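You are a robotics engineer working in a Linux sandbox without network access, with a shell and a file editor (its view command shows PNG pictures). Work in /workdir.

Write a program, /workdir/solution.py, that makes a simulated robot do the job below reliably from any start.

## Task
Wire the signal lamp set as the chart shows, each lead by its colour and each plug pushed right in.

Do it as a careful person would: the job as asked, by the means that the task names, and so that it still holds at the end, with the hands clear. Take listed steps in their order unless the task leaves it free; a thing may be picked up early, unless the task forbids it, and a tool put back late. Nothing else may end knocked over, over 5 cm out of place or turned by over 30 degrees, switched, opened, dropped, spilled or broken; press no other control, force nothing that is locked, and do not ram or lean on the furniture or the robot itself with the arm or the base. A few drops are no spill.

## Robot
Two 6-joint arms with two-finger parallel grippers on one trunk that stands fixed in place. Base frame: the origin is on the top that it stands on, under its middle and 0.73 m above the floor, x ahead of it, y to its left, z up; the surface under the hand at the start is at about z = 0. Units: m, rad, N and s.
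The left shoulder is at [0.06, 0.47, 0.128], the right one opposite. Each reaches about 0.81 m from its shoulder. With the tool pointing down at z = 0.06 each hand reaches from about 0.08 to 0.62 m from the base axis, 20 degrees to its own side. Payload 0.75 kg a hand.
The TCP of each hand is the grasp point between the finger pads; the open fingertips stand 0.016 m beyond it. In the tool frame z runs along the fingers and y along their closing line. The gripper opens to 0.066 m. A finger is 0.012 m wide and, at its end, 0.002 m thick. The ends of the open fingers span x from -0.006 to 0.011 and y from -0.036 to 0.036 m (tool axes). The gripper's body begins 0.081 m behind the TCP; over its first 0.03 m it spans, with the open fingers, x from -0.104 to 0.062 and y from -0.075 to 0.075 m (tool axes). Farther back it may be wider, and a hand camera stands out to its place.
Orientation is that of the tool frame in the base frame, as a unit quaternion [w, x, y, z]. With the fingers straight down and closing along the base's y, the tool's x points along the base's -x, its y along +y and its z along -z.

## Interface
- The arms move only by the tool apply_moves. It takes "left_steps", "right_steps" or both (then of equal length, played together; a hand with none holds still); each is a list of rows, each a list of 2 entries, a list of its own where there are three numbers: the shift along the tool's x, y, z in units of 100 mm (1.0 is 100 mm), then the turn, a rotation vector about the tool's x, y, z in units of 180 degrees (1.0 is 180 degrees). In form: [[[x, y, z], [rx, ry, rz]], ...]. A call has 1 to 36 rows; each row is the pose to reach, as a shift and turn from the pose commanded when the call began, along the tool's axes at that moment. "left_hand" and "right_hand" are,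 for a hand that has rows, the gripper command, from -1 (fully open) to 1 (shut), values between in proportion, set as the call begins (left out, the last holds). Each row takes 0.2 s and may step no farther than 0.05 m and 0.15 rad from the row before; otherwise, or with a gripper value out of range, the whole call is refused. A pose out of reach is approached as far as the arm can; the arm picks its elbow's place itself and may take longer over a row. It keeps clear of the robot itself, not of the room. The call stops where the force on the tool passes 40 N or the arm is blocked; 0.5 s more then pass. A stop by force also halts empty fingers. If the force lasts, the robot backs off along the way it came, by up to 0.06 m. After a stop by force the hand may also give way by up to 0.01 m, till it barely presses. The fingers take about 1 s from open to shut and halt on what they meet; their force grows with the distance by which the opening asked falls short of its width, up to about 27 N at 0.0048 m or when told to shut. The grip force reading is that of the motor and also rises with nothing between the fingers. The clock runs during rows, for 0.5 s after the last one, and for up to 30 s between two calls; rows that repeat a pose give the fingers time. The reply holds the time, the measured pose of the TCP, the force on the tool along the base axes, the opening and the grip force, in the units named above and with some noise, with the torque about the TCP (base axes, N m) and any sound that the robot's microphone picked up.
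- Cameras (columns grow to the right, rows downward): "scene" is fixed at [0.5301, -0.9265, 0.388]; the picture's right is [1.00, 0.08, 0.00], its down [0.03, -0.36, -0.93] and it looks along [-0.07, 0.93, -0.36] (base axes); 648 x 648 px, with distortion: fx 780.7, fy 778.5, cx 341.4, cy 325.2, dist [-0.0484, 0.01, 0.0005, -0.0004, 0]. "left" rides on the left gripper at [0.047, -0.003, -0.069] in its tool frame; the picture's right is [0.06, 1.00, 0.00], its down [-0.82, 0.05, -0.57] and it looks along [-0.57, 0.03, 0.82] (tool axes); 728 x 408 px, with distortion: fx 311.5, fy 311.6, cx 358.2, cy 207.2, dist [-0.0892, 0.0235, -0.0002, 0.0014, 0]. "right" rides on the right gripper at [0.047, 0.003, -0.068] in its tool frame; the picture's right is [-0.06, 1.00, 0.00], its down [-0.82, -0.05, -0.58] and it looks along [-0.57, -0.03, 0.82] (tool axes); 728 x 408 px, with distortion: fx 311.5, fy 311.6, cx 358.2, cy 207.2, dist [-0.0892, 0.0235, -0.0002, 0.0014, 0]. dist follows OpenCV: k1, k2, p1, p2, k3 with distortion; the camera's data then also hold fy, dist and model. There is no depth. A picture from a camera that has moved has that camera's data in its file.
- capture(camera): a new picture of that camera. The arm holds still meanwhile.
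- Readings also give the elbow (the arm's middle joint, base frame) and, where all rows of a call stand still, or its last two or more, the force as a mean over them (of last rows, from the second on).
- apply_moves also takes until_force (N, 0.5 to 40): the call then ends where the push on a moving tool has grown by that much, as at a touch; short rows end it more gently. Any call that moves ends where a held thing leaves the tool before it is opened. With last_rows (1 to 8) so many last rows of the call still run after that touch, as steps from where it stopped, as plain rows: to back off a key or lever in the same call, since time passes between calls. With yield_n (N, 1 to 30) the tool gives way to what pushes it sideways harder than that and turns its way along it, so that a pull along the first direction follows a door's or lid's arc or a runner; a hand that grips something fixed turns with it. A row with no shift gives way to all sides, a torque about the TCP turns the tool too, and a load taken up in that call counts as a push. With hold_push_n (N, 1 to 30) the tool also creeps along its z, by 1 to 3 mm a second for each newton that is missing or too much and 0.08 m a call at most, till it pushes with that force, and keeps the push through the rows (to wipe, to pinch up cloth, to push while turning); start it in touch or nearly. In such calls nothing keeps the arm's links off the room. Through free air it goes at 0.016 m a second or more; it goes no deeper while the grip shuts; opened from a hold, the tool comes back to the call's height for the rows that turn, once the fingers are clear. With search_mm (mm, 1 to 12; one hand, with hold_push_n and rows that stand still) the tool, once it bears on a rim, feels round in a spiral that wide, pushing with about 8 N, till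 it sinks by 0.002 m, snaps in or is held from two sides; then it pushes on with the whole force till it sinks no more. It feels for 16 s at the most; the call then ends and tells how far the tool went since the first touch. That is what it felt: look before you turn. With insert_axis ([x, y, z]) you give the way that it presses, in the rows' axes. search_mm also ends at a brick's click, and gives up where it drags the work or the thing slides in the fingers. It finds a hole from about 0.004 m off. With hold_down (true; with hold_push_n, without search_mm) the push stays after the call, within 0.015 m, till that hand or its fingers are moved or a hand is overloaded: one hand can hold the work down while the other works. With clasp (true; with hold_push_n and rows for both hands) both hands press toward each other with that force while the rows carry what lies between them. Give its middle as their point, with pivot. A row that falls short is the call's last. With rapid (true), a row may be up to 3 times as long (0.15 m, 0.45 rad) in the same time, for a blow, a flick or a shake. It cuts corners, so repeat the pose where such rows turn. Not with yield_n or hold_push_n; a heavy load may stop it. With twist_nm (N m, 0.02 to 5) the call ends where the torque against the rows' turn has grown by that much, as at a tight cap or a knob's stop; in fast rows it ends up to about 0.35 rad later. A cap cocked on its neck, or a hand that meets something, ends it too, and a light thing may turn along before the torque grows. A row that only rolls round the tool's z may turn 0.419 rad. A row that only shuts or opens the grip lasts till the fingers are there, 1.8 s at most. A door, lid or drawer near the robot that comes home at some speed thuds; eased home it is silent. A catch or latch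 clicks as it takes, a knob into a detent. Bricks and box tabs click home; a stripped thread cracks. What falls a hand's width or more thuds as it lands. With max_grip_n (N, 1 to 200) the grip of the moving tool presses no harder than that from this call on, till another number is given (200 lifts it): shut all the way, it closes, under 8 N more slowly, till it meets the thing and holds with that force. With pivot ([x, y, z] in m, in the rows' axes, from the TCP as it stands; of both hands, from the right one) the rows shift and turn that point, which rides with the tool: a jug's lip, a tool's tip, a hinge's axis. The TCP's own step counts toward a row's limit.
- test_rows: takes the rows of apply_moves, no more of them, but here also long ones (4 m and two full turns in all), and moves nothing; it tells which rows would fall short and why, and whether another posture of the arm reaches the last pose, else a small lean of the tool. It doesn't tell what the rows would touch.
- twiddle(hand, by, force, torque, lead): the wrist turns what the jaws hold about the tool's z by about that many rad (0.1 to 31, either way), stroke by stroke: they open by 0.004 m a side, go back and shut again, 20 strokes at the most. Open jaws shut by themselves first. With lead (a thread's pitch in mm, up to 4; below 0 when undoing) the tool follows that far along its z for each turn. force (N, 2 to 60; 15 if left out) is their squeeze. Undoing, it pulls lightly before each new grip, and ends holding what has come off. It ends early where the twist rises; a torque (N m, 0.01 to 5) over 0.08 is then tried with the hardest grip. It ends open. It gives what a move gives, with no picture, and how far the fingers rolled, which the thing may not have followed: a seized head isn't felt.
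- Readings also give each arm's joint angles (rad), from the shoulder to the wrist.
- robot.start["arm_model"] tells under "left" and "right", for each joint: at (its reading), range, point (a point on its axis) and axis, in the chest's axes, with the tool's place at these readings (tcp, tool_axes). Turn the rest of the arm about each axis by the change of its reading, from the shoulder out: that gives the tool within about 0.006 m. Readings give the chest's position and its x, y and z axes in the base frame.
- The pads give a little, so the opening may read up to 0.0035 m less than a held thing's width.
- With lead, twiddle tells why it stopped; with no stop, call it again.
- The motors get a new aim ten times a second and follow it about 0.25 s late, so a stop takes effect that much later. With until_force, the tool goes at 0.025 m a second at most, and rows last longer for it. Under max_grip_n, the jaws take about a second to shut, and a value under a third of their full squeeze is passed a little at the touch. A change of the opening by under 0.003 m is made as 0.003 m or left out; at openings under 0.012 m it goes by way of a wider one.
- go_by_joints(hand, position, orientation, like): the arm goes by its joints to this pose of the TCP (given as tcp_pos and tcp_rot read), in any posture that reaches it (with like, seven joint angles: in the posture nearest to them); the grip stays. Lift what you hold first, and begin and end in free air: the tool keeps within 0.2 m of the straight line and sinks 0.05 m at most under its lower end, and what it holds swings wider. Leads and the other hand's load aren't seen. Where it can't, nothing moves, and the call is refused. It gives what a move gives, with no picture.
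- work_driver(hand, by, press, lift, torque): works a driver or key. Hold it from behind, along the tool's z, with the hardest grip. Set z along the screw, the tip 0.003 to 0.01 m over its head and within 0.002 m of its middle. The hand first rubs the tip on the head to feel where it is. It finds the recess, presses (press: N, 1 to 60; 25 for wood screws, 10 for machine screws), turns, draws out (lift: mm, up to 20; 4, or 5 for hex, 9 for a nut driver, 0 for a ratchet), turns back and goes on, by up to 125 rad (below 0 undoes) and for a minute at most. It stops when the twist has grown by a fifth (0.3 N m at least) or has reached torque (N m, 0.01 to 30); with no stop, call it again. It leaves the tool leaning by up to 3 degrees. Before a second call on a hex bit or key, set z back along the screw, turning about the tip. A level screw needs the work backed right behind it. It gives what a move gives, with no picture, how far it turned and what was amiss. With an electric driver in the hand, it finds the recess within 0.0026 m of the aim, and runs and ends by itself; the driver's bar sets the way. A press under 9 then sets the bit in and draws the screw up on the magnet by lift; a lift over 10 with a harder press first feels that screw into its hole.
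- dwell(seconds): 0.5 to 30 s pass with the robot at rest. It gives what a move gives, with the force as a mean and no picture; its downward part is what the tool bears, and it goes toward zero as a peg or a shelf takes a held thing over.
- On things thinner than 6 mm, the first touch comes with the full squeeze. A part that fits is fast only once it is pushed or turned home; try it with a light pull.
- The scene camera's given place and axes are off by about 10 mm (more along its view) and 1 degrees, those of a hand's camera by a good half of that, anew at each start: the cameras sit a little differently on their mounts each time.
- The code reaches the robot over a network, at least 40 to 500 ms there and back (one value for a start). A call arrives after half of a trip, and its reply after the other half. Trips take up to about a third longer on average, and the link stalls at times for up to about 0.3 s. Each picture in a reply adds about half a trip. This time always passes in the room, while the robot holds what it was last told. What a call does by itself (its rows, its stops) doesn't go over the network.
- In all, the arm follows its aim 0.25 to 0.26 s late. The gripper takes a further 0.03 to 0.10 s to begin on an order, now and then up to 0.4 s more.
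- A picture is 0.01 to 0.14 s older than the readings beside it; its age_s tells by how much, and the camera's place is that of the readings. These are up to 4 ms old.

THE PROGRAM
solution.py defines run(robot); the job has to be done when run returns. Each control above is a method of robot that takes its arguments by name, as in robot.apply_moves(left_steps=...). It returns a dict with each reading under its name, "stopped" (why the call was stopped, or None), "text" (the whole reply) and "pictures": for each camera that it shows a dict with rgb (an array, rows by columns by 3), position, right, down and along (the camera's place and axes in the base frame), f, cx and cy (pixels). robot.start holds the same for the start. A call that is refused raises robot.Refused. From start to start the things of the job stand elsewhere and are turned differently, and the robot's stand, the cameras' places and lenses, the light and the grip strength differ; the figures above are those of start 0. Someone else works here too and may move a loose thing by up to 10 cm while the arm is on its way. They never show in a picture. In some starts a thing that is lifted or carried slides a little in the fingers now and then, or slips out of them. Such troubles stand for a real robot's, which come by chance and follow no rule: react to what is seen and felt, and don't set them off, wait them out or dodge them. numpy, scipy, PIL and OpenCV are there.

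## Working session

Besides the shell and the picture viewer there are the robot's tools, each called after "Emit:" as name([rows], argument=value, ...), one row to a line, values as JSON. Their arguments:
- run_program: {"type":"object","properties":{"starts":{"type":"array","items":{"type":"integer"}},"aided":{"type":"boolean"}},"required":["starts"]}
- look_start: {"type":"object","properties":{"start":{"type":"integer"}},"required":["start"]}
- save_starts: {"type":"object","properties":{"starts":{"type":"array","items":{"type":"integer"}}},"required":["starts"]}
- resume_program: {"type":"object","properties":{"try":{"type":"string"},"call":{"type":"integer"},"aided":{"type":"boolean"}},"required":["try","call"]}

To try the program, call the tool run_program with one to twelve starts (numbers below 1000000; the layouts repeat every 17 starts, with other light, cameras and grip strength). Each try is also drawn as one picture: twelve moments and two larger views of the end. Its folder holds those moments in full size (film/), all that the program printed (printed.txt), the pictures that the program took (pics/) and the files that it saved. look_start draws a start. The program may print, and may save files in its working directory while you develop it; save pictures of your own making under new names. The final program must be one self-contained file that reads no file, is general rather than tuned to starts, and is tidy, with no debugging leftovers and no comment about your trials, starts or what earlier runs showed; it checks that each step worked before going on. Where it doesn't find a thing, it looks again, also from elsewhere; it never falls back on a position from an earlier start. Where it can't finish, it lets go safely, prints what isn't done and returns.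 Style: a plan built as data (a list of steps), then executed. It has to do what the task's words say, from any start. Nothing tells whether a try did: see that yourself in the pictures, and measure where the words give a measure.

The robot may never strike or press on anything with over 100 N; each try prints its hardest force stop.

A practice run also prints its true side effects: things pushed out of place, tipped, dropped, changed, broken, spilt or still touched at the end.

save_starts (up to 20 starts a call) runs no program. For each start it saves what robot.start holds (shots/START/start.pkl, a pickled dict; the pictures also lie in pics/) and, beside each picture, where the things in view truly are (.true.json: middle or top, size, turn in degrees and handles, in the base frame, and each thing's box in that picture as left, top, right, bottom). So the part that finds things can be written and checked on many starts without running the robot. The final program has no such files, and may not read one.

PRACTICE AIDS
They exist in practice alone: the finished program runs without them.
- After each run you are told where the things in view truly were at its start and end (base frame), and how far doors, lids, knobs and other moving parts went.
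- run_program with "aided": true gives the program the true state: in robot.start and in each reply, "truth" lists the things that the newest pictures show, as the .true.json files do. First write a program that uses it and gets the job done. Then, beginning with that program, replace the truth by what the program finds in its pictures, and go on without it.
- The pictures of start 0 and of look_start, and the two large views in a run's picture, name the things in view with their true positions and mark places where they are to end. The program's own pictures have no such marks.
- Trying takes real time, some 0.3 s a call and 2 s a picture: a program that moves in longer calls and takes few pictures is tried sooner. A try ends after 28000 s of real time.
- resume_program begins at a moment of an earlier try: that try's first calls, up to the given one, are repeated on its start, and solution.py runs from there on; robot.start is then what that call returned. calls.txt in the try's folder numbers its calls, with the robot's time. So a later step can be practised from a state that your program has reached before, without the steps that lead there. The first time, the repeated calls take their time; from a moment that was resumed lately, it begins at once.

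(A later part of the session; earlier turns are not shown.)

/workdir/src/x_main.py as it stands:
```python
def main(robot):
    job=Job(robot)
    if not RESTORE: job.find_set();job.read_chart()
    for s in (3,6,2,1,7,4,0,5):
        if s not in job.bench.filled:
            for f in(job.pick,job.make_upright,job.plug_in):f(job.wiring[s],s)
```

View /workdir/v/a.png

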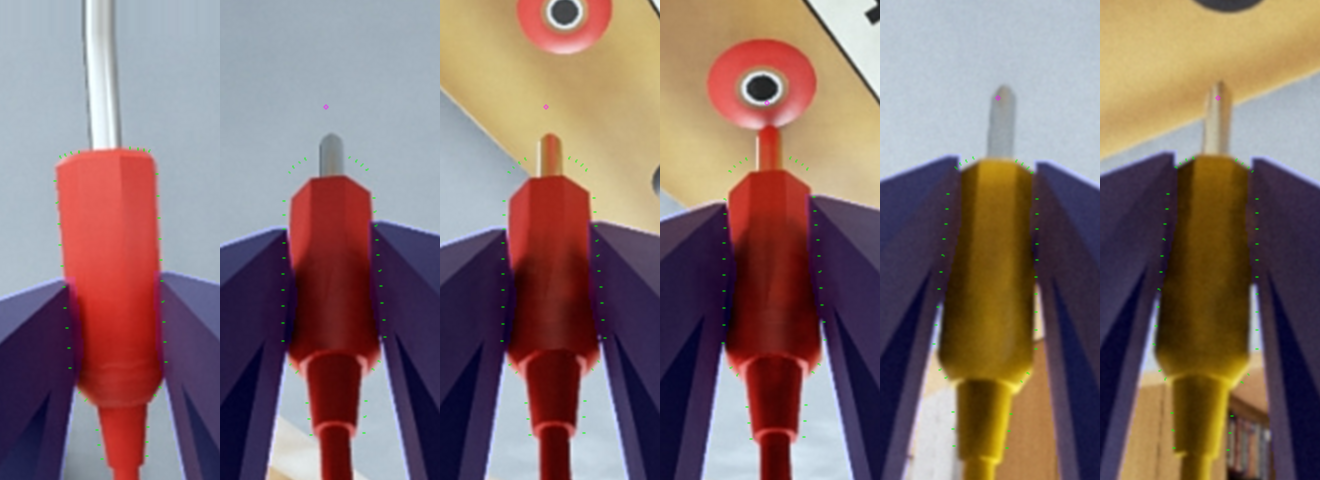

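```bash
cd /workdir && wc -l src/*.py && cat build.py dev.py
```

```text
  242 src/a_base.py
  219 src/b_see.py
  185 src/c_plug.py
  141 src/d_hand.py
  121 src/e_bench.py
  358 src/f_job.py
   74 src/x_log.py
    6 src/x_main.py
 1346 total
# usage: build.py [final] | [RUN CALL] ; dev build adds logging (notes.txt, log.pkl, states.pkl), RUN CALL restores the state for resume
import sys,glob,pickle,os
s=''.join(open(f).read() for f in sorted(glob.glob('src/[a-w]_*.py')))
if sys.argv[1:]!=['final']:
    s+=open('src/x_log.py').read()
    if os.path.exists('src/x_main.py'): s+=open('src/x_main.py').read()
    if sys.argv[1:]:
        d=glob.glob(f'runs/{sys.argv[1]}*')[0];n=int(sys.argv[2])
        s+='RESTORE=%s\nAT=%d\n'%(pickle.load(open(d+'/states.pkl','rb'))[n],n)
compile(s,'s','exec');open('solution.py','w').write(s)
import glob,pickle,sys,json
for f in sorted(glob.glob('/workdir/src/[a-w]_*.py')): exec(open(f).read())
np.set_printoptions(precision=4,suppress=True,linewidth=200)
def load(d):
    if isinstance(d,int): d=glob.glob(f'/workdir/runs/{d:03d}_*')[0]
    L=[]
    for f in sorted(glob.glob(d+'/log*.pkl')): L+=pickle.load(open(f,'rb'))
    for e in L: e['pic']['rgb']=cv2.imdecode(e['pic']['rgb'],1)
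    return L
def sheet(ims,name='v/a.png',cols=2,scale=1):
    ims=[np.ascontiguousarray(i).astype('u1') for i in ims]
    h=max(i.shape[0] for i in ims);w=max(i.shape[1] for i in ims)
    ims=[cv2.copyMakeBorder(i,0,h-i.shape[0],0,w-i.shape[1],0) for i in ims]
    while len(ims)%cols: ims.append(ims[0]*0)
    o=np.vstack([np.hstack(ims[i:i+cols]) for i in range(0,len(ims),cols)])
    if scale!=1:o=cv2.resize(o,None,fx=scale,fy=scale,interpolation=cv2.INTER_AREA if scale<1 else cv2.INTER_CUBIC)
    cv2.imwrite('/workdir/'+name,o[:,:,::-1])
def draw(im,v,plug,z=1,col=(0,255,0)):
    p,n=plug_edges(v,plug)
    for a,b in zip(p,n):cv2.line(im,tuple(((a+.5)*z-.5).clip(-99,9999).round().astype(int)),tuple(((a+.5)*z-.5+2*b).clip(-99,9999).round().astype(int)),col)
    cv2.circle(im,tuple(((v.project(plug.at(0))+.5)*z-.5).clip(-99,9999).round().astype(int)),2,(255,0,255))
def crop(v,plug,z=3,w=110,h=140):
    im=cv2.resize(v.rgb,None,fx=z,fy=z,interpolation=cv2.INTER_CUBIC).clip(0,255).astype('u1');draw(im,v,plug,z)
    c=v.project(plug.at(.027));return cv2.getRectSubPix(im,(int(w*z),int(h*z)),tuple(float(round(x*z)) for x in c))
def things(s):
    T={}
    for f in glob.glob(f'/workdir/shots/{s%17}/pics/*.true.json'):
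        for t in json.load(open(f))['things']: T[t['name']]=t
    return T
def frame_of(t): return pose([*t['centre'][:2],0],turn([0,0,np.radians(t['yaw']-90)]))
def shot(s): return pickle.load(open(f'/workdir/shots/{s}/start.pkl','rb'))
def dots(v,pts,im=None,col=(0,255,0)):
    im=v.rgb.clip(0,255).astype('u1') if im is None else im
    for p in v.project(pts):cv2.circle(im,tuple(p.clip(-9,999).round().astype(int)),0,col,-1)
    return im
```

```bash
cd /workdir && cat src/a_base.py src/b_see.py
```

```text
from collections import namedtuple

import cv2
import numpy as np
from scipy import ndimage
from scipy.spatial.transform import Rotation

UP = np.array([0.0, 0.0, 1.0])
PAD = np.array([0.0025, 0.0, 0.011])        # where the fingertips hold a thing (tool axes)


class Trouble(Exception):
    """A step did not work out."""


# ---------------------------------------------------------------- geometry

def unit(v):
    v = np.asarray(v, float)
    return v / np.maximum(np.linalg.norm(v, axis=-1, keepdims=True), 1e-12)


def turn(rotvec):
    return cv2.Rodrigues(np.array(rotvec, float))[0]


def turn_of(matrix):
    return Rotation.from_matrix(matrix[:3, :3]).as_rotvec()


def pose(place=(0, 0, 0), axes=None):
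    frame = np.eye(4)
    frame[:3, 3] = place
    if axes is not None:
        frame[:3, :3] = axes
    return frame


def inverse(frame):
    return pose(-frame[:3, :3].T @ frame[:3, 3], frame[:3, :3].T)


def carry(frame, points):
    return np.asarray(points, float) @ frame[:3, :3].T + frame[:3, 3]


def nudge(change, about=(0, 0, 0)):
    """The motion that turns by change[3:] about a point and shifts by change[:3]."""
    axes = turn(change[3:])
    return pose(np.add(about, change[:3]) - axes @ about, axes)


def aim(heading, tilt, roll=0.0):
    """Tool axes: fingers tilted from straight down toward a heading, camera below (degrees)."""
    heading, tilt, roll = np.radians([heading, tilt, roll])
    return turn([0, 0, heading]) @ turn([0, np.pi - tilt, 0]) @ turn([0, 0, roll])


def put(point, place, axes):
    """The tool pose with these axes that has a point of the tool at a place."""
    return pose(np.asarray(place) - axes @ point, axes)


def heading_of(v):
    return np.degrees(np.arctan2(v[1], v[0]))


def angle_between(a, b):
    return np.degrees(np.arccos(np.clip(unit(a) @ unit(b), -1, 1)))


def wrap(degrees):
    return (degrees + 180) % 360 - 180


# -------------------------------------------------------------- kinematics

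class Linkage:
    """An arm's joints: swing, upper arm's rise, elbow, forearm roll, wrist bend, tool roll."""

    LOW = np.radians([-170, 5, 16, -170, 16, -170])
    HIGH = np.radians([170, 170, 160, 170, 120, 170])

    def __init__(self, model, chest):
        points = np.array(model["point"])
        self.shoulder = points[1] + chest
        self.upper = np.linalg.norm(points[3] - points[1])
        self.fore = np.linalg.norm(points[5] - points[3])
        self.hand = np.linalg.norm(np.array(model["tcp"]) - points[5])

    def links(self, q):
        """Elbow, wrist and tool pose at these joint angles."""
        axes = turn([0, 0, q[0]]) @ turn([0, -q[1], 0])
        elbow = self.shoulder + self.upper * axes[:, 0]
        axes = axes @ turn([0, q[2], 0])
        wrist = elbow + self.fore * axes[:, 0]
        axes = axes @ turn([q[3], 0, 0]) @ turn([0, q[4], 0]) @ turn([q[5], 0, 0])
        tool = pose(wrist + self.hand * axes[:, 0], axes @ turn([0, np.pi / 2, 0]))
        return elbow, wrist, tool

    def tool(self, q):
        return self.links(q)[2]

    def joints(self, tool):
        """Joint angles for a tool pose; the elbow comes out straight where it is too far."""
        reach = tool[:3, 3] - self.hand * tool[:3, 2] - self.shoulder
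        span = np.linalg.norm(reach)
        cosine = (span ** 2 - self.upper ** 2 - self.fore ** 2) / (2 * self.upper * self.fore)
        elbow = np.arccos(np.clip(cosine, -1, 1))
        rise = np.arcsin(reach[2] / span) + np.arctan2(
            self.fore * np.sin(elbow), self.upper + self.fore * np.cos(elbow))
        swing = np.arctan2(reach[1], reach[0])
        forearm = turn([0, 0, swing]) @ turn([0, elbow - rise, 0])
        w = forearm.T @ tool[:3, :3] @ turn([0, -np.pi / 2, 0])
        return np.array([swing, rise, elbow, np.arctan2(w[1, 0], -w[2, 0]),
                         np.arccos(np.clip(w[0, 0], -1, 1)), np.arctan2(w[0, 1], w[0, 2])])

    def slack(self, tool):
        """Degrees left to the nearest joint limit; negative where the pose is out of reach."""
        q = self.joints(tool)
        return np.degrees(min(np.min(q - self.LOW), np.min(self.HIGH - q)))

    def torques(self, q, force):
        """The joint torques with which the fingertips exert a force."""
        tip = carry(self.tool(q), PAD)
        return np.array([(carry(self.tool(q + step), PAD) - tip) @ force for step in np.eye(6) * 1e-5]) / 1e-5

    def drawn_in(self, tool):
        """The pose, shifted level toward the shoulder as far as it lies beyond an easy reach."""
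        reach = tool[:3, 3] - self.hand * tool[:3, 2] - self.shoulder
        level = np.sqrt((0.985 * (self.upper + self.fore)) ** 2 - reach[2] ** 2)
        return pose(reach * [1, 1, 0] * min(level / np.hypot(*reach[:2]) - 1, 0)) @ tool

    def between(self, first, last, share):
        """A pose on the way by the joints, no lower than the straight way would be."""
        q = (1 - share) * self.joints(first) + share * self.joints(last)
        tool = self.tool(q)
        sag = (1 - share) * first[2, 3] + share * last[2, 3] - tool[2, 3]
        q[1] += max(sag, 0) / np.hypot(*(tool[:3, 3] - self.shoulder)[:2])
        return self.tool(q)


# ---------------------------------------------------------------- pictures

def camera_pose(picture):
    axes = np.column_stack([picture["right"], picture["down"], picture["along"]])
    return pose(picture["position"], Rotation.from_matrix(axes).as_matrix())


class View:
    """A picture with its lens, and the camera's pose in the frame that is worked in."""

    def __init__(self, picture, frame=None):
        self.rgb = np.asarray(picture["rgb"], np.float32)
        self.focal = np.array([picture["f"], picture.get("fy", picture["f"])])
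        self.centre = np.array([picture["cx"], picture["cy"]])
        self.dist = np.array(picture.get("dist", np.zeros(5)), float)
        self.frame = camera_pose(picture) if frame is None else frame
        self.clear = np.ones(self.rgb.shape[:2], np.float32)

    def project(self, points, frame=None):
        p = carry(inverse(self.frame if frame is None else frame), points)
        depth = np.maximum(p[..., 2], 1e-4)
        x, y = p[..., 0] / depth, p[..., 1] / depth
        r2 = np.minimum(x * x + y * y, 3.0)
        k1, k2, p1, p2, k3 = self.dist
        radial = 1 + r2 * (k1 + r2 * (k2 + r2 * k3))
        xc, yc = np.clip(x, -2, 2), np.clip(y, -2, 2)
        bent = np.stack([x * radial + 2 * p1 * xc * yc + p2 * (r2 + 2 * xc * xc),
                         y * radial + 2 * p2 * xc * yc + p1 * (r2 + 2 * yc * yc)], -1)
        return bent * self.focal + self.centre

    def rays(self, pixels):
        flat = (np.asarray(pixels, float).reshape(-1, 1, 2) - self.centre) / self.focal
        xy = cv2.undistortPoints(flat, np.eye(3), self.dist).reshape(-1, 2)
        return unit(np.column_stack([xy, np.ones(len(xy))])) @ self.frame[:3, :3].T

    def on_plane(self, pixels, point, normal=UP):
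        rays, eye = self.rays(pixels), self.frame[:3, 3]
        return eye + rays * (np.dot(point - eye, normal) / (rays @ normal))[:, None]


def sample(image, pixels):
    """Values of an image at pixels (any shape, x and y last); zero outside it."""
    flat = np.clip(pixels, -9, 9999).reshape(-1, 2).astype(np.float32)
    padded = np.zeros((-(-len(flat) // 1024) * 1024, 2), np.float32)
    padded[:len(flat)] = flat
    values = cv2.remap(image, padded.reshape(-1, 1024, 2), None, cv2.INTER_LINEAR)
    return values.reshape(len(padded), -1)[:len(flat)].reshape(pixels.shape[:-1] + image.shape[2:])


def blur(image, sigma):
    return cv2.GaussianBlur(image, (0, 0), sigma)


def ramp(value, low, high):
    return np.clip((value - low) / (high - low), 0, 1).astype(np.float32)


def fit_outline(field, clear, outline, start, spread, reaches, contrast):
    """Moves a model till its outline lies on the edges where a field falls off.

    outline(parameters) gives pixels on the outline and their outward normals. Returns the
    parameters and, for each point, whether it is in view and whether it lies on an edge.
    """
    start, spread = np.array(start, float), np.array(spread, float)
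    now = start.copy()
    for reach in reaches:
        points, normals = outline(now)
        offsets = np.arange(-reach - 1.5, reach + 1.6, 0.5)
        probes = points[:, None] + offsets[:, None] * normals[:, None]
        values = field(probes)
        free = sample(clear, probes) > 0.99
        fall = (values[:, :-4] - values[:, 4:]) * (free[:, :-4] & free[:, 4:])
        offsets = offsets[2:-2]
        peaks = (fall[:, 1:-1] >= fall[:, :-2]) & (fall[:, 1:-1] >= fall[:, 2:])
        appeal = np.minimum(fall[:, 1:-1], 3 * contrast) * np.exp(-0.7 * (offsets[1:-1] / reach) ** 2)
        best = np.argmax(appeal * peaks, axis=1) + 1
        rows = np.arange(len(points))
        before, peak, after = fall[rows, best - 1], fall[rows, best], fall[rows, best + 1]
        fine = np.clip((after - before) / np.maximum(2 * peak - before - after, 1e-6), -1, 1) / 4
        edges = points + (offsets[best] + fine)[:, None] * normals
        trust = ramp(peak, 0.4 * contrast, contrast) * peaks[rows, best - 1]
        slopes = np.column_stack([
            np.sum((outline(now + step)[0] - points) * normals, 1) / 0.01
            for step in np.diag(spread * 0.01)])
        gaps = np.sum((edges - points) * normals, 1)
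        change = np.zeros(len(now))
        for _ in range(4):
            weight = trust / (1 + ((gaps - slopes @ change) / (0.3 * reach)) ** 2)
            change = np.linalg.solve(slopes.T @ (slopes * weight[:, None]) + np.eye(len(now)),
                                     slopes.T @ (weight * gaps) + (start - now) / spread)
        now = now + change * spread
    on_edge = (trust > 0.5) & (np.abs(gaps - slopes @ change) < 1.2)
    return now, free.all(axis=1), on_edge


def sideways(first, second):
    """Unit normals on the left of the picture's steps from first to second."""
    step = unit(second - first)
    return np.stack([step[..., 1], -step[..., 0]], -1)


# ------------------------------------------------------- seeing the fingers

# One finger's outline (tool axes, y from its pad): back, tip's outer and inner corners, pad.
FINGER = np.array([[0.0127, 0.0114, -0.006], [0.0084, 0.0016, 0.016], [0.0084, 0.0, 0.016],
                   [-0.0016, 0.0, 0.016], [-0.0165, 0.0041, -0.025]])


def grid(*ranges):
    return np.stack(np.meshgrid(*ranges, indexing="ij"), -1).reshape(-1, len(ranges))


def span(half, step):
    count = int(round(half / step))
    return np.arange(-count, count + 1) * step


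def finger_edges(width):
    """Points on both fingers' outlines, and for each a point a little farther round."""
    corners = FINGER + [0, width / 2, 0]
    points, onward = [], []
    for side in (1, -1):
        for index, count in ((0, 10), (2, 8), (3, 12)):
            first, second = corners[index:index + 2] * [1, side, 1]
            share = np.linspace(0.1, 0.9, count)[:, None]
            points.append(first + share * (second - first))
            onward.append(first + (share - 0.01 * side) * (second - first))
    return np.vstack(points), np.vstack(onward)


def fit_mount(view, given, width):
    """The hand camera's pose in the tool, from its view of the fingers, and the share that fits."""
    points, onward = finger_edges(width)

    def outline(change):
        frame = given @ nudge(change)
        pixels = view.project(points, frame)
        return pixels, sideways(pixels, view.project(onward, frame))

    light = view.rgb.max(axis=2)
    shade = blur(np.log(light + 20), 2)
    shifts = grid(span(0.016, 0.001), span(0.016, 0.001), span(0.028, 0.002))
    pixels = view.project(points - (shifts @ given[:3, :3].T)[:, None], given)
    normals = outline(np.zeros(6))[1]
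    steps = sample(shade, pixels + 5 * normals) - sample(shade, pixels - 5 * normals)
    shift = shifts[np.clip(steps, -0.6, 0.6).mean(axis=1).argmax()]
    dark = -blur(light, 0.8)
    change, seen, fits = fit_outline(lambda probes: sample(dark, probes), view.clear, outline,
                                     [*shift, 0, 0, 0], [0.02] * 6, (8, 5, 3, 2, 2), 15)
    return given @ nudge(change), np.sum(fits & seen) / max(np.sum(seen), 30)


def hide_fingers(view, mount, width):
    """Marks the pixels that the hand's own fingers cover."""
    back = FINGER[1] + 1.6 * (FINGER[0] - FINGER[1])
    pad = FINGER[3] + 1.6 * (FINGER[4] - FINGER[3])
    corners = np.vstack([back, FINGER, pad]) + [0, width / 2, 0]
    covered = np.zeros(view.clear.shape, np.uint8)
    for side in (1, -1):
        pixels = view.project(corners * [1, side, 1], mount)
        far = view.centre[0] + 900 * side
        rim = np.vstack([pixels, [pixels[-1, 0], 900], [far, 900], [far, pixels[0, 1] - 60]])
        cv2.fillPoly(covered, [np.round(rim).astype(np.int32)], 1)
    view.clear = 1 - cv2.dilate(covered, np.ones((3, 3), np.uint8)).astype(np.float32)


# --------------------------------------------- seeing the set and the chart
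# The set's frame: origin on the table under its middle, x toward the sockets, y along their row.
# The chart's frame: origin at the middle of its foot, x out of its front.

BOARD_Z = 0.009
BOARD_MIDDLE, BOARD_HALF = np.array([0.085, 0.0]), np.array([0.185, 0.44])
SET_Z, SET_HALF = 0.037, np.array([0.08, 0.2])
LABELS = np.array([[0.022, 0.098 * k] for k in (-1.5, -0.5, 0.5, 1.5)])
LABEL_HALF = np.array([0.0145, 0.0435])
SOCKETS = np.array([[0.05, y + side * 0.024, SET_Z] for y in LABELS[:, 1] for side in (-1, 1)])
RING = 0.0085

SHEET = pose(axes=turn([0, np.radians(62), 0]))       # the chart's print; x runs down it
SHEET_HALF = np.array([0.15, 0.21])
PANELS = np.array([[-0.2265, 0.1 * k] for k in (-1.5, -0.5, 0.5, 1.5)])
PANEL_HALF = np.array([0.0375, 0.046])
DOTS = np.array([[-0.2025, 0.05 * (k - 3.5), 0.0] for k in range(8)])


def outside(points, middles, half):
    """How far points lie outside the nearest of some rectangles; negative within."""
    return np.max(np.abs(points[..., None, :2] - middles) - half, axis=-1).min(axis=-1)


def rectangle_edges(middles, half, counts, tint):
    for middle in middles:
        corners = middle + half * [[1, 1], [1, -1], [-1, -1], [-1, 1], [1, 1]]
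        for first, second, count in zip(corners, corners[1:], counts * 2):
            for share in np.linspace(0.08, 0.92, count):
                yield first + share * (second - first), first + (share + 0.01) * (second - first), tint


def ring_edges(middles, radius, tint):
    for middle in middles:
        for a in np.linspace(0, 2 * np.pi, 16, endpoint=False):
            yield *(middle + radius * np.array([np.cos(b), np.sin(b)]) for b in (a, a - 0.02)), tint


class Face:
    """A flat print: points that are tan or not, and edges at which a tint falls off."""

    def __init__(self, plane, points, depth_in_tan, edges):
        def lift(flat):
            return carry(plane, np.pad(flat, ((0, 0), (0, 1))))

        clear = np.abs(depth_in_tan) > 0.001
        self.points, self.tan = lift(points[clear]), depth_in_tan[clear] > 0
        edge, onward, self.tints = map(np.array, zip(*edges))
        self.edge, self.onward = lift(edge), lift(onward)


def set_face():
    points = grid(np.arange(-0.002, 0.095, 0.0058), span(0.215, 0.0082))
    ring = np.linalg.norm(points[:, None] - SOCKETS[:, :2], axis=2).min(axis=1) - RING
    wood = np.min([outside(points, LABELS, LABEL_HALF), ring, -outside(points, [[0, 0]], SET_HALF)], axis=0)
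    return Face(pose([0, 0, SET_Z]), points, wood,
                [*rectangle_edges(LABELS, LABEL_HALF, (14, 6), (0, 0, 1)),
                 *ring_edges(SOCKETS[:, :2], RING, (0.5, -1.7, 0.5))])


def chart_face():
    points = grid(np.arange(-0.29, -0.12, 0.012), span(0.205, 0.0102))
    return Face(SHEET, points, -outside(points, PANELS, PANEL_HALF),
                rectangle_edges(PANELS, PANEL_HALF, (10, 8), (0, 0, -1)))


SET_FACE, CHART_FACE = set_face(), chart_face()


def match_face(view, face, frames):
    """For each candidate pose of a face, how well the picture bears out where it is tan."""
    soft = blur(view.rgb, 1.0)
    tan = np.clip((soft[..., 1] - soft[..., 2]) / (soft[..., 1] + soft[..., 2] + 30), -0.05, 0.2)
    image = np.dstack([tan, view.clear])
    scores = []
    for part in np.array_split(frames, -(-len(frames) // 200)):
        placed = face.points @ part[:, :3, :3].transpose(0, 2, 1) + part[:, None, :3, 3]
        value, weight = np.moveaxis(sample(image, view.project(placed)), -1, 0)
        total = weight.sum(axis=1, keepdims=True) + 1e-6
        a = value - (value * weight).sum(axis=1, keepdims=True) / total
        b = face.tan - (face.tan * weight).sum(axis=1, keepdims=True) / total
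        spread = np.sqrt((weight * a * a).sum(axis=1) * (weight * b * b).sum(axis=1))
        scores.append((weight * a * b).sum(axis=1) / (spread + 2.0))
    return np.concatenate(scores)


def slid(frame, *ranges):
    """A frame shifted on the table and turned about its own upright, in all combinations."""
    return np.array([nudge([x, y, 0, 0, 0, a], frame[:3, 3]) @ frame for x, y, a in grid(*ranges)])


Sighting = namedtuple("Sighting", "frame pivot hits misses")


def fit_face(view, face, frame, reach):
    """Fits a face to the picture's edges, from a guess that is good to about the reach (m)."""
    edge = carry(frame, face.edge)
    shown = sample(view.clear, view.project(edge)) > 0.5
    if shown.sum() < 25:
        return None
    distance = np.linalg.norm(edge - view.frame[:3, 3], axis=1)
    pivot = np.average(edge, axis=0, weights=shown / distance ** 2)
    away = np.linalg.norm(pivot - view.frame[:3, 3])

    def outline(change):
        placed = nudge(change, pivot) @ frame
        pixels = view.project(carry(placed, face.edge))
        return pixels, sideways(pixels, view.project(carry(placed, face.onward)))

    soft = blur(view.rgb, 0.7)
    widest = np.clip(reach * view.focal[0] / away, 4, 10)
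    change, seen, fits = fit_outline(
        lambda probes: np.einsum("npc,nc->np", sample(soft, probes), face.tints), view.clear, outline,
        np.zeros(6), [reach] * 3 + [4 * reach] * 3, (*np.geomspace(widest, 1.5, 6), 1.5), 18)
    near = seen & (distance < 1.6 * away)
    return Sighting(nudge(change, pivot) @ frame, pivot, np.sum(near & fits), np.sum(near & ~fits))


def find_face(view, face, frames, tries=4):
    """The best fit of a face that begins at one of these poses, or None where none is good."""
    scores = match_face(view, face, frames)
    found = []
    while len(found) < tries and scores.max() > 0.15:
        frame = frames[scores.argmax()]
        scores[np.linalg.norm(frames[:, :3, 3] - frame[:3, 3], axis=1) < 0.02] = 0
        finer = slid(frame, span(0.006, 0.003), span(0.006, 0.003), span(0.02, 0.02))
        found.append(fit_face(view, face, finer[match_face(view, face, finer).argmax()], 0.01))
    return best_sighting(found)


def best_sighting(sightings):
    good = [s for s in sightings if s and s.hits >= max(25, 1.2 * s.misses)]
    return max(good, key=lambda s: s.hits - 0.7 * s.misses, default=None)


def read_dots(view, chart):
    """The colour of each socket's dot on the chart; None where it is hidden or unclear."""
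    angles = np.linspace(0, 2 * np.pi, 8, endpoint=False)
    disc = 0.003 * np.column_stack([np.cos(angles), np.sin(angles), 0 * angles])
    beside = np.array([[0, 0.015, 0], [0, -0.015, 0], [0.023, 0.013, 0], [0.023, -0.013, 0]])
    colours = []
    for dot in DOTS:
        pixels = view.project(carry(chart @ SHEET, dot + np.vstack([disc, beside])))
        rgb = sample(view.rgb, pixels) + 1
        ink, panel, paper = np.median(rgb[:8], axis=0), rgb[8:10], rgb[10:]
        r, g, b = ink / paper.mean(axis=0)
        fits = {"red": r - g > 0.25, "yellow": min(r, g) - b > 0.42, "blue": b - r > 0.25,
                "black": max(r, g, b) < 0.5 and np.ptp([r, g, b]) < 0.15}
        plain = (sample(view.clear, pixels).min() > 0.9 and paper.min() > 60
                 and np.all(np.abs(panel[:, 0] / paper[:, 0] - 0.92) < 0.2))
        names = [name for name, fit in fits.items() if fit and plain]
        colours.append(names[0] if len(names) == 1 else None)
    return colours
```

```bash
cd /workdir && cat src/c_plug.py src/d_hand.py
```

```text
# --------------------------------------------------------- seeing the plugs

PIN, BODY_END, PLUG_END = 0.0175, 0.0445, 0.057     # along the plug, from the pin's tip
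BODY_MIDDLE = (PIN + BODY_END) / 2
BODY_RADIUS = 0.0061


class Plug:
    """A plug's pose: the middle of its body and the way its pin points."""

    def __init__(self, middle, axis, score=0.0):
        self.middle, self.axis, self.score = np.asarray(middle, float), unit(axis), score

    def at(self, from_tip):
        return self.middle + (BODY_MIDDLE - from_tip) * self.axis

    def moved(self, frame):
        return Plug(carry(frame, self.middle), frame[:3, :3] @ self.axis, self.score)

    def from_tip(self, point):
        return BODY_MIDDLE - (point - self.middle) @ self.axis

    def frame(self, across):
        x = unit(np.cross(across, self.axis))
        return pose(self.middle, np.column_stack([x, np.cross(self.axis, x), self.axis]))

    @property
    def angle(self):
        """Of a plug in tool axes: the degrees from the fingers' line to the pin, toward the camera."""
        return np.degrees(np.arctan2(self.axis[0], self.axis[2]))


def gripped(from_tip, angle, deeper=0.0):
    """A plug in tool axes, held so far from its tip and at that angle to the fingers."""
    axis = turn([0, np.radians(angle), 0]) @ UP
    return Plug(PAD + (from_tip - BODY_MIDDLE) * axis + deeper * np.cross([0, 1, 0], axis), axis)


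def holding(plug, across, held):
    """The tool pose that holds a plug in this way, the fingers closing along a given line."""
    return plug.frame(across) @ inverse(held.frame([0, 1, 0]))


def likeness(rgb, colour):
    """How much each pixel looks like a lead of this colour, from 0 to 1."""
    r, g, b = np.moveaxis(rgb, -1, 0)
    if colour == "red":
        return ramp((r - g - np.abs(g - b)) / (r + g + 20), 0.08, 0.25)
    if colour == "blue":
        return ramp((b - r) / (b + r + 20), 0.18, 0.34)
    if colour == "yellow":
        return ramp((g - b - 0.9 * np.abs(r - g)) / (g + b + 20), 0.2, 0.36)
    return ramp(-np.maximum(np.maximum(r, g), b), -105, -75)


TINTS = {"red": (0.8, -1.2, 0), "blue": (-1, 0, 1), "yellow": (0, 0.6, -1.2), "black": (-0.4, -0.4, -0.2)}


def across_view(view, middles, axes):
    """For plugs: the direction across each as it is seen, and the bulge of its front rim."""
    sight = unit(middles - view.frame[:3, 3])
    side = unit(np.cross(sight, axes))
    bulge = np.cross(side, axes) * np.sign(np.sum(sight * axes, -1, keepdims=True) + 1e-9)
    return side, bulge


def plug_probes():
    """Places in and round a plug's picture: from the tip, sideways, and the part each belongs to."""
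    parts = [grid(np.linspace(PIN + 0.002, BODY_END - 0.001, 8), [-0.0046, -0.002, 0.002, 0.0046]),
             grid(np.linspace(0.049, 0.061, 4), [0.0]),
             grid(np.linspace(PIN + 0.002, BODY_END, 6), [-0.0082, 0.0082]),
             grid([0.006, 0.011], [-0.004, 0.0, 0.004]),
             grid([0.051, 0.055], [-0.0058, 0.0058])]
    return np.vstack(parts), np.repeat(np.arange(len(parts)), [len(part) for part in parts])


PLUG_PROBES = plug_probes()


def match_plugs(view, like, middles, axes):
    """For each candidate pose of a plug, how well a likeness picture bears it out (1 at best)."""
    places, part = PLUG_PROBES
    members = np.eye(5)[part]
    image = np.dstack([like * view.clear, view.clear])
    scores = []
    for i in range(0, len(middles), 4000):
        middle, axis = middles[i:i + 4000, None], axes[i:i + 4000, None]
        side = across_view(view, middle, axis)[0]
        points = middle + (BODY_MIDDLE - places[:, :1]) * axis + places[:, 1:] * side
        value, weight = np.moveaxis(sample(image, view.project(points)), -1, 0)
        means = (value + (1 - weight) * np.where(part < 2, 0.4, 0.15)) @ members / members.sum(axis=0)
        scores.append(means @ [0.75, 0.25, -0.6, -0.4, -0.3])
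    return np.concatenate(scores)


def plug_edges(view, plug):
    """Pixels on the outline of a plug's coloured part, and their outward normals."""
    side, bulge = across_view(view, plug.at(PIN), plug.axis)
    along = np.r_[np.linspace(PIN + 0.002, BODY_END - 0.002, 10), 0.051, 0.053, 0.055]
    radius = np.r_[np.full(10, BODY_RADIUS), 0.0033, 0.0031, 0.0029]
    rim = np.radians([32, 42, 52, 62])[:, None]
    points, onward = [], []
    for hand in (1, -1):
        flank = plug.at(along[:, None]) + hand * radius[:, None] * side
        front = [plug.at(PIN) + BODY_RADIUS * (hand * np.cos(a) * side + np.sin(a) * bulge)
                 for a in (rim, rim - 0.02 * hand)]
        cone = [plug.at(BODY_END + 0.0035 * t) + hand * (BODY_RADIUS - 0.0026 * t) * side
                for t in np.array([[0.35], [0.65]]) + [[[0]], [[0.02 * hand]]]]
        points += [flank, front[0], cone[0]]
        onward += [flank - hand * 1e-4 * plug.axis, front[1], cone[1]]
    pixels = view.project(np.vstack(points))
    return pixels, sideways(pixels, view.project(np.vstack(onward)))


def fit_plug(view, colour, vary, spread, reaches=(5, 3, 2, 2)):
    """Fits a plug to the picture's edges; vary(parameters) gives its pose, from zero on."""
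    tint = blur(view.rgb @ np.array(TINTS[colour], np.float32), 0.7)
    change, seen, fits = fit_outline(lambda probes: sample(tint, probes), view.clear,
                                     lambda change: plug_edges(view, vary(change)),
                                     np.zeros(len(spread)), spread, reaches, 12)
    plug = vary(change)
    plug.score = np.sum(seen & fits) / max(np.sum(seen), 12)
    return plug


def find_plugs(view, colour, point, normal=UP, slack=0.002, least=0.55):
    """The plugs of a colour that lie in a plane, give or take the slack (m); the clearest first."""
    like = likeness(blur(view.rgb, 0.8), colour)
    thickness = cv2.distanceTransform((like * view.clear > 0.5).astype(np.uint8), cv2.DIST_L2, 5)
    pixels = np.argwhere((thickness > 1.3) & (thickness > 0.85 * ndimage.maximum_filter(thickness, 7)))[:, ::-1]
    if not len(pixels):
        return []
    places = view.on_plane(pixels, point, normal)
    depth = carry(inverse(view.frame), places)[:, 2]
    radius = thickness[pixels[:, 1], pixels[:, 0]] * depth / view.focal[0]
    places = places[(radius > 0.0038) & (radius < 0.011)]
    places = np.unique(np.round(places / 0.002), axis=0) * 0.002
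    if not len(places):
        return []
    first = unit(np.cross(normal, [0.6, 0.64, 0.48]))
    angles = np.radians(np.arange(0, 360, 10))[:, None]
    ways = np.cos(angles) * first + np.sin(angles) * np.cross(normal, first)
    middles, axes = np.repeat(places, len(ways), axis=0), np.tile(ways, (len(places), 1))
    scores = match_plugs(view, like, middles, axes)
    found = []
    while len(found) < 4 and scores.max() > least:
        middle, axis, score = middles[scores.argmax()], axes[scores.argmax()], scores.max()
        scores[np.linalg.norm(middles - middle, axis=1) < 0.011] = -1
        scores[(np.linalg.norm(np.cross(middles - middle, axis), axis=1) < 0.008)
               & (np.abs((middles - middle) @ axis) < 0.025)] = -1
        side, sight = np.cross(normal, axis), unit(middle - view.frame[:3, 3])
        plug = fit_plug(view, colour, lambda c: Plug(middle + c[0] * axis + c[1] * side + c[2] * sight,
                                                     axis + c[3] * side + c[4] * normal),
                        [0.004, 0.004, slack, 0.15, 10 * slack])
        plug.score = min(score, plug.score + 0.2)
        if plug.score > least:
            found.append(plug)
    return found


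def find_held(view, colour, expected):
    """The plug between the fingers, seen in tool axes; it may have slid or turned since it was."""
    place = expected.from_tip(PAD)
    slips = grid(span(0.014, 0.001), span(0.004, 0.002), span(0.5, 0.125), span(0.001, 0.001))
    deeper, y = unit(np.cross([0, 1, 0], expected.axis)), np.array([0.0, 1.0, 0.0])

    def slipped(slip, skew=0.0):
        axis = unit(turn(slip[2] * y) @ expected.axis + skew * y)
        middle = expected.at(place) + (place - BODY_MIDDLE + slip[0]) * axis
        return Plug(middle + slip[1] * deeper + slip[3] * y, axis)

    plugs = [slipped(slip) for slip in slips]
    scores = match_plugs(view, likeness(blur(view.rgb, 0.8), colour),
                         np.array([plug.middle for plug in plugs]), np.array([plug.axis for plug in plugs]))
    slip = slips[np.argmax(scores - np.abs(slips) @ [3, 12, 0.3, 5])]
    return fit_plug(view, colour, lambda change: slipped(slip + change[:4], change[4]),
                    [0.002, 0.0005, 0.02, 0.001, 0.01], (7, 4, 3, 2))


def hide_plug(view, plug):
    """Marks the pixels that a plug's body covers."""
    points = carry(plug.frame([0.6, 0.64, 0.48]), grid([-0.007, 0.007], [-0.007, 0.007], [-0.026, 0.015]))
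    if carry(inverse(view.frame), points)[:, 2].min() > 0.02:
        cv2.fillConvexPoly(view.clear, cv2.convexHull(np.round(view.project(points)).astype(np.int32)), 0)


# ---------------------------------------------------------------- the hands

OPEN = 0.066
FRICTION = np.radians([0.25, 0.6, 0.45, 0.3, 0.4, 0.45])    # how far each joint trails its command
STIFFNESS = np.array([80, 220, 240, 35, 75, 15])            # of each joint, N m per rad


class Hand:
    """One arm. Poses given to it are true ones; it allows for joint offsets and friction."""

    def __init__(self, robot, side):
        self.robot, self.side, self.sign = robot, side, 1 if side == "left" else -1
        self.model = robot.start["arm_model"][side]
        self.linkage = Linkage(self.model, np.array(robot.start["chest position"]))
        self.offsets = np.zeros(6)      # true joint angles less the read ones
        self.lead = np.zeros(6)         # commanded joint angles less the read ones
        self.held = None                # the plug in the fingers, in tool axes
        self.note(robot.start)
        self.given = self.mount = inverse(self.read) @ camera_pose(self.capture())
        self.mounts = []

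    def capture(self):
        return self.robot.capture(camera=self.side)["pictures"][self.side]

    def note(self, reply):
        axes = np.eye(3)
        for axis, angle, at in zip(self.model["axis"], reply[f"{self.side}_joint angles"], self.model["at"]):
            axes = axes @ turn(np.multiply(axis, angle - at))
        axes = Rotation.from_matrix(axes @ np.transpose(self.model["tool_axes"])).as_matrix()
        self.read = pose(reply[f"{self.side}_tcp_pos"], axes)
        self.width = reply[f"{self.side}_grip_width"]
        self.force = np.array(reply[f"{self.side}_ft_force"])
        self.text = reply["text"]

    def shifted(self, tool, offsets):
        q = self.linkage.joints(tool)
        return self.linkage.tool(q + offsets) @ inverse(self.linkage.tool(q)) @ tool

    @property
    def tool(self):
        return self.shifted(self.read, self.offsets)

    @property
    def command(self):
        return self.shifted(self.read, self.lead)

    def slack(self, tool):
        return min(self.linkage.slack(tool), self.linkage.slack(self.shifted(tool, -self.offsets)))

    def look(self, learn_mount=False):
        view = View(self.capture())
        if learn_mount:
            mount, share = fit_mount(view, self.given, self.width)
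            if share > 0.75:
                self.mounts.append(mount)
                axes = Rotation.from_matrix([mount[:3, :3] for mount in self.mounts]).mean().as_matrix()
                self.mount = pose(np.mean(self.mounts, axis=0)[:3, 3], axes)
        view.frame = self.tool @ self.mount
        hide_fingers(view, self.mount, self.width)
        return view

    def play(self, commands, width=None, touching=False, **options):
        """Sends commanded poses as rows. Where the hand is touching, its whole lead is remembered."""
        if width is not None:
            options[f"{self.side}_hand"] = float(1 - 2 * width / OPEN)
        poses = [self.command]
        for command in commands:
            before = poses[-1]
            step = inverse(before) @ command
            change = np.r_[step[:3, 3], turn_of(step)]
            count = int(max(np.linalg.norm(change[:3]) / 0.045, np.linalg.norm(change[3:]) / 0.14)) + 1
            poses += [before @ nudge(change * (k + 1) / count) for k in range(count)]
        for i in range(0, len(poses) - 1, 30):
            steps = [inverse(poses[i]) @ command for command in poses[i + 1:i + 31]]
            rows = [[(step[:3, 3] * 10).tolist(), (turn_of(step) / np.pi).tolist()] for step in steps]
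            reply = self.robot.apply_moves(**{f"{self.side}_steps": rows}, **options)
            self.note(reply)
            self.lead = self.linkage.joints(poses[i] @ steps[-1]) - self.linkage.joints(self.read)
            if not touching:
                self.lead = np.clip(self.lead, -FRICTION, FRICTION)
            cut_short = reply["stopped"] or "out of reach" in self.text
            if cut_short:
                self.lead = np.zeros(6)
            if self.held and self.width < 0.0085:
                self.held = None
                raise Trouble("the plug slipped from the fingers")
            if cut_short and "search_mm" not in options:
                raise Trouble(f"the {self.side} hand was stopped: {reply['stopped'] or 'out of reach'}")

    def follow(self, way, **options):
        """Goes through poses as they are read, each joint's command leading it by its friction."""
        now, lead, commands = self.linkage.joints(self.read), self.lead, []
        for tool in way:
            q = self.linkage.joints(tool)
            lead = np.clip(lead + 8 * (q - now), -FRICTION, FRICTION)
            commands.append(self.shifted(tool, lead))
            now = q
        self.play(commands, **options)

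    def line(self, first, last, step):
        """Poses along a way: straight where it is short, else as the joints turn evenly."""
        whole, turning = inverse(first) @ last, np.abs(self.linkage.joints(last) - self.linkage.joints(first))
        change = np.r_[whole[:3, 3], turn_of(whole)]
        count = int(max(np.linalg.norm(change[:3]) / step, np.linalg.norm(change[3:]) / 0.09,
                        turning.max() / 0.1)) + 1
        return [first @ nudge(change * k / count) if turning.max() < 0.6
                else self.linkage.between(first, last, k / count) for k in range(1, count)] + [last]

    def move(self, *tools, step=0.025, **options):
        stops = [self.read] + [self.shifted(tool, -self.offsets) for tool in tools]
        self.follow([tool for leg in zip(stops, stops[1:]) for tool in self.line(*leg, step)], **options)

    def raised(self, tool, height):
        """The pose with the fingertips at least that high, drawn in as the reach asks."""
        rise = height - carry(tool, PAD)[2]
        return self.linkage.drawn_in(pose(rise * UP) @ tool) if rise > 0 else tool

    def travel(self, tool, **options):
        """Goes up, across and down."""
        height = 0.15 if self.width < 0.015 else 0.18
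        self.move(self.raised(self.tool, height), self.raised(tool, height), tool, **options)

    def settle(self, tool, point=PAD, within=0.0015, tries=4):
        for _ in range(tries):
            if np.linalg.norm(carry(tool, point) - carry(self.tool, point)) < within:
                break
            self.move(tool, step=0.012)

    def grip(self, width, force=200):
        self.play([self.command], width, max_grip_n=force)

    def press(self, forces):
        """Bears on what the fingertips touch with these forces, one a row; a zero force lets up."""
        q = self.linkage.joints(self.read)
        self.play([self.shifted(self.read, self.linkage.torques(q, force) / STIFFNESS) for force in forces],
                  touching=True)

    def bear_down(self, force, commands, **options):
        self.play(commands, hold_push_n=force, insert_axis=(-self.command[2, :3]).tolist(), **options)
```

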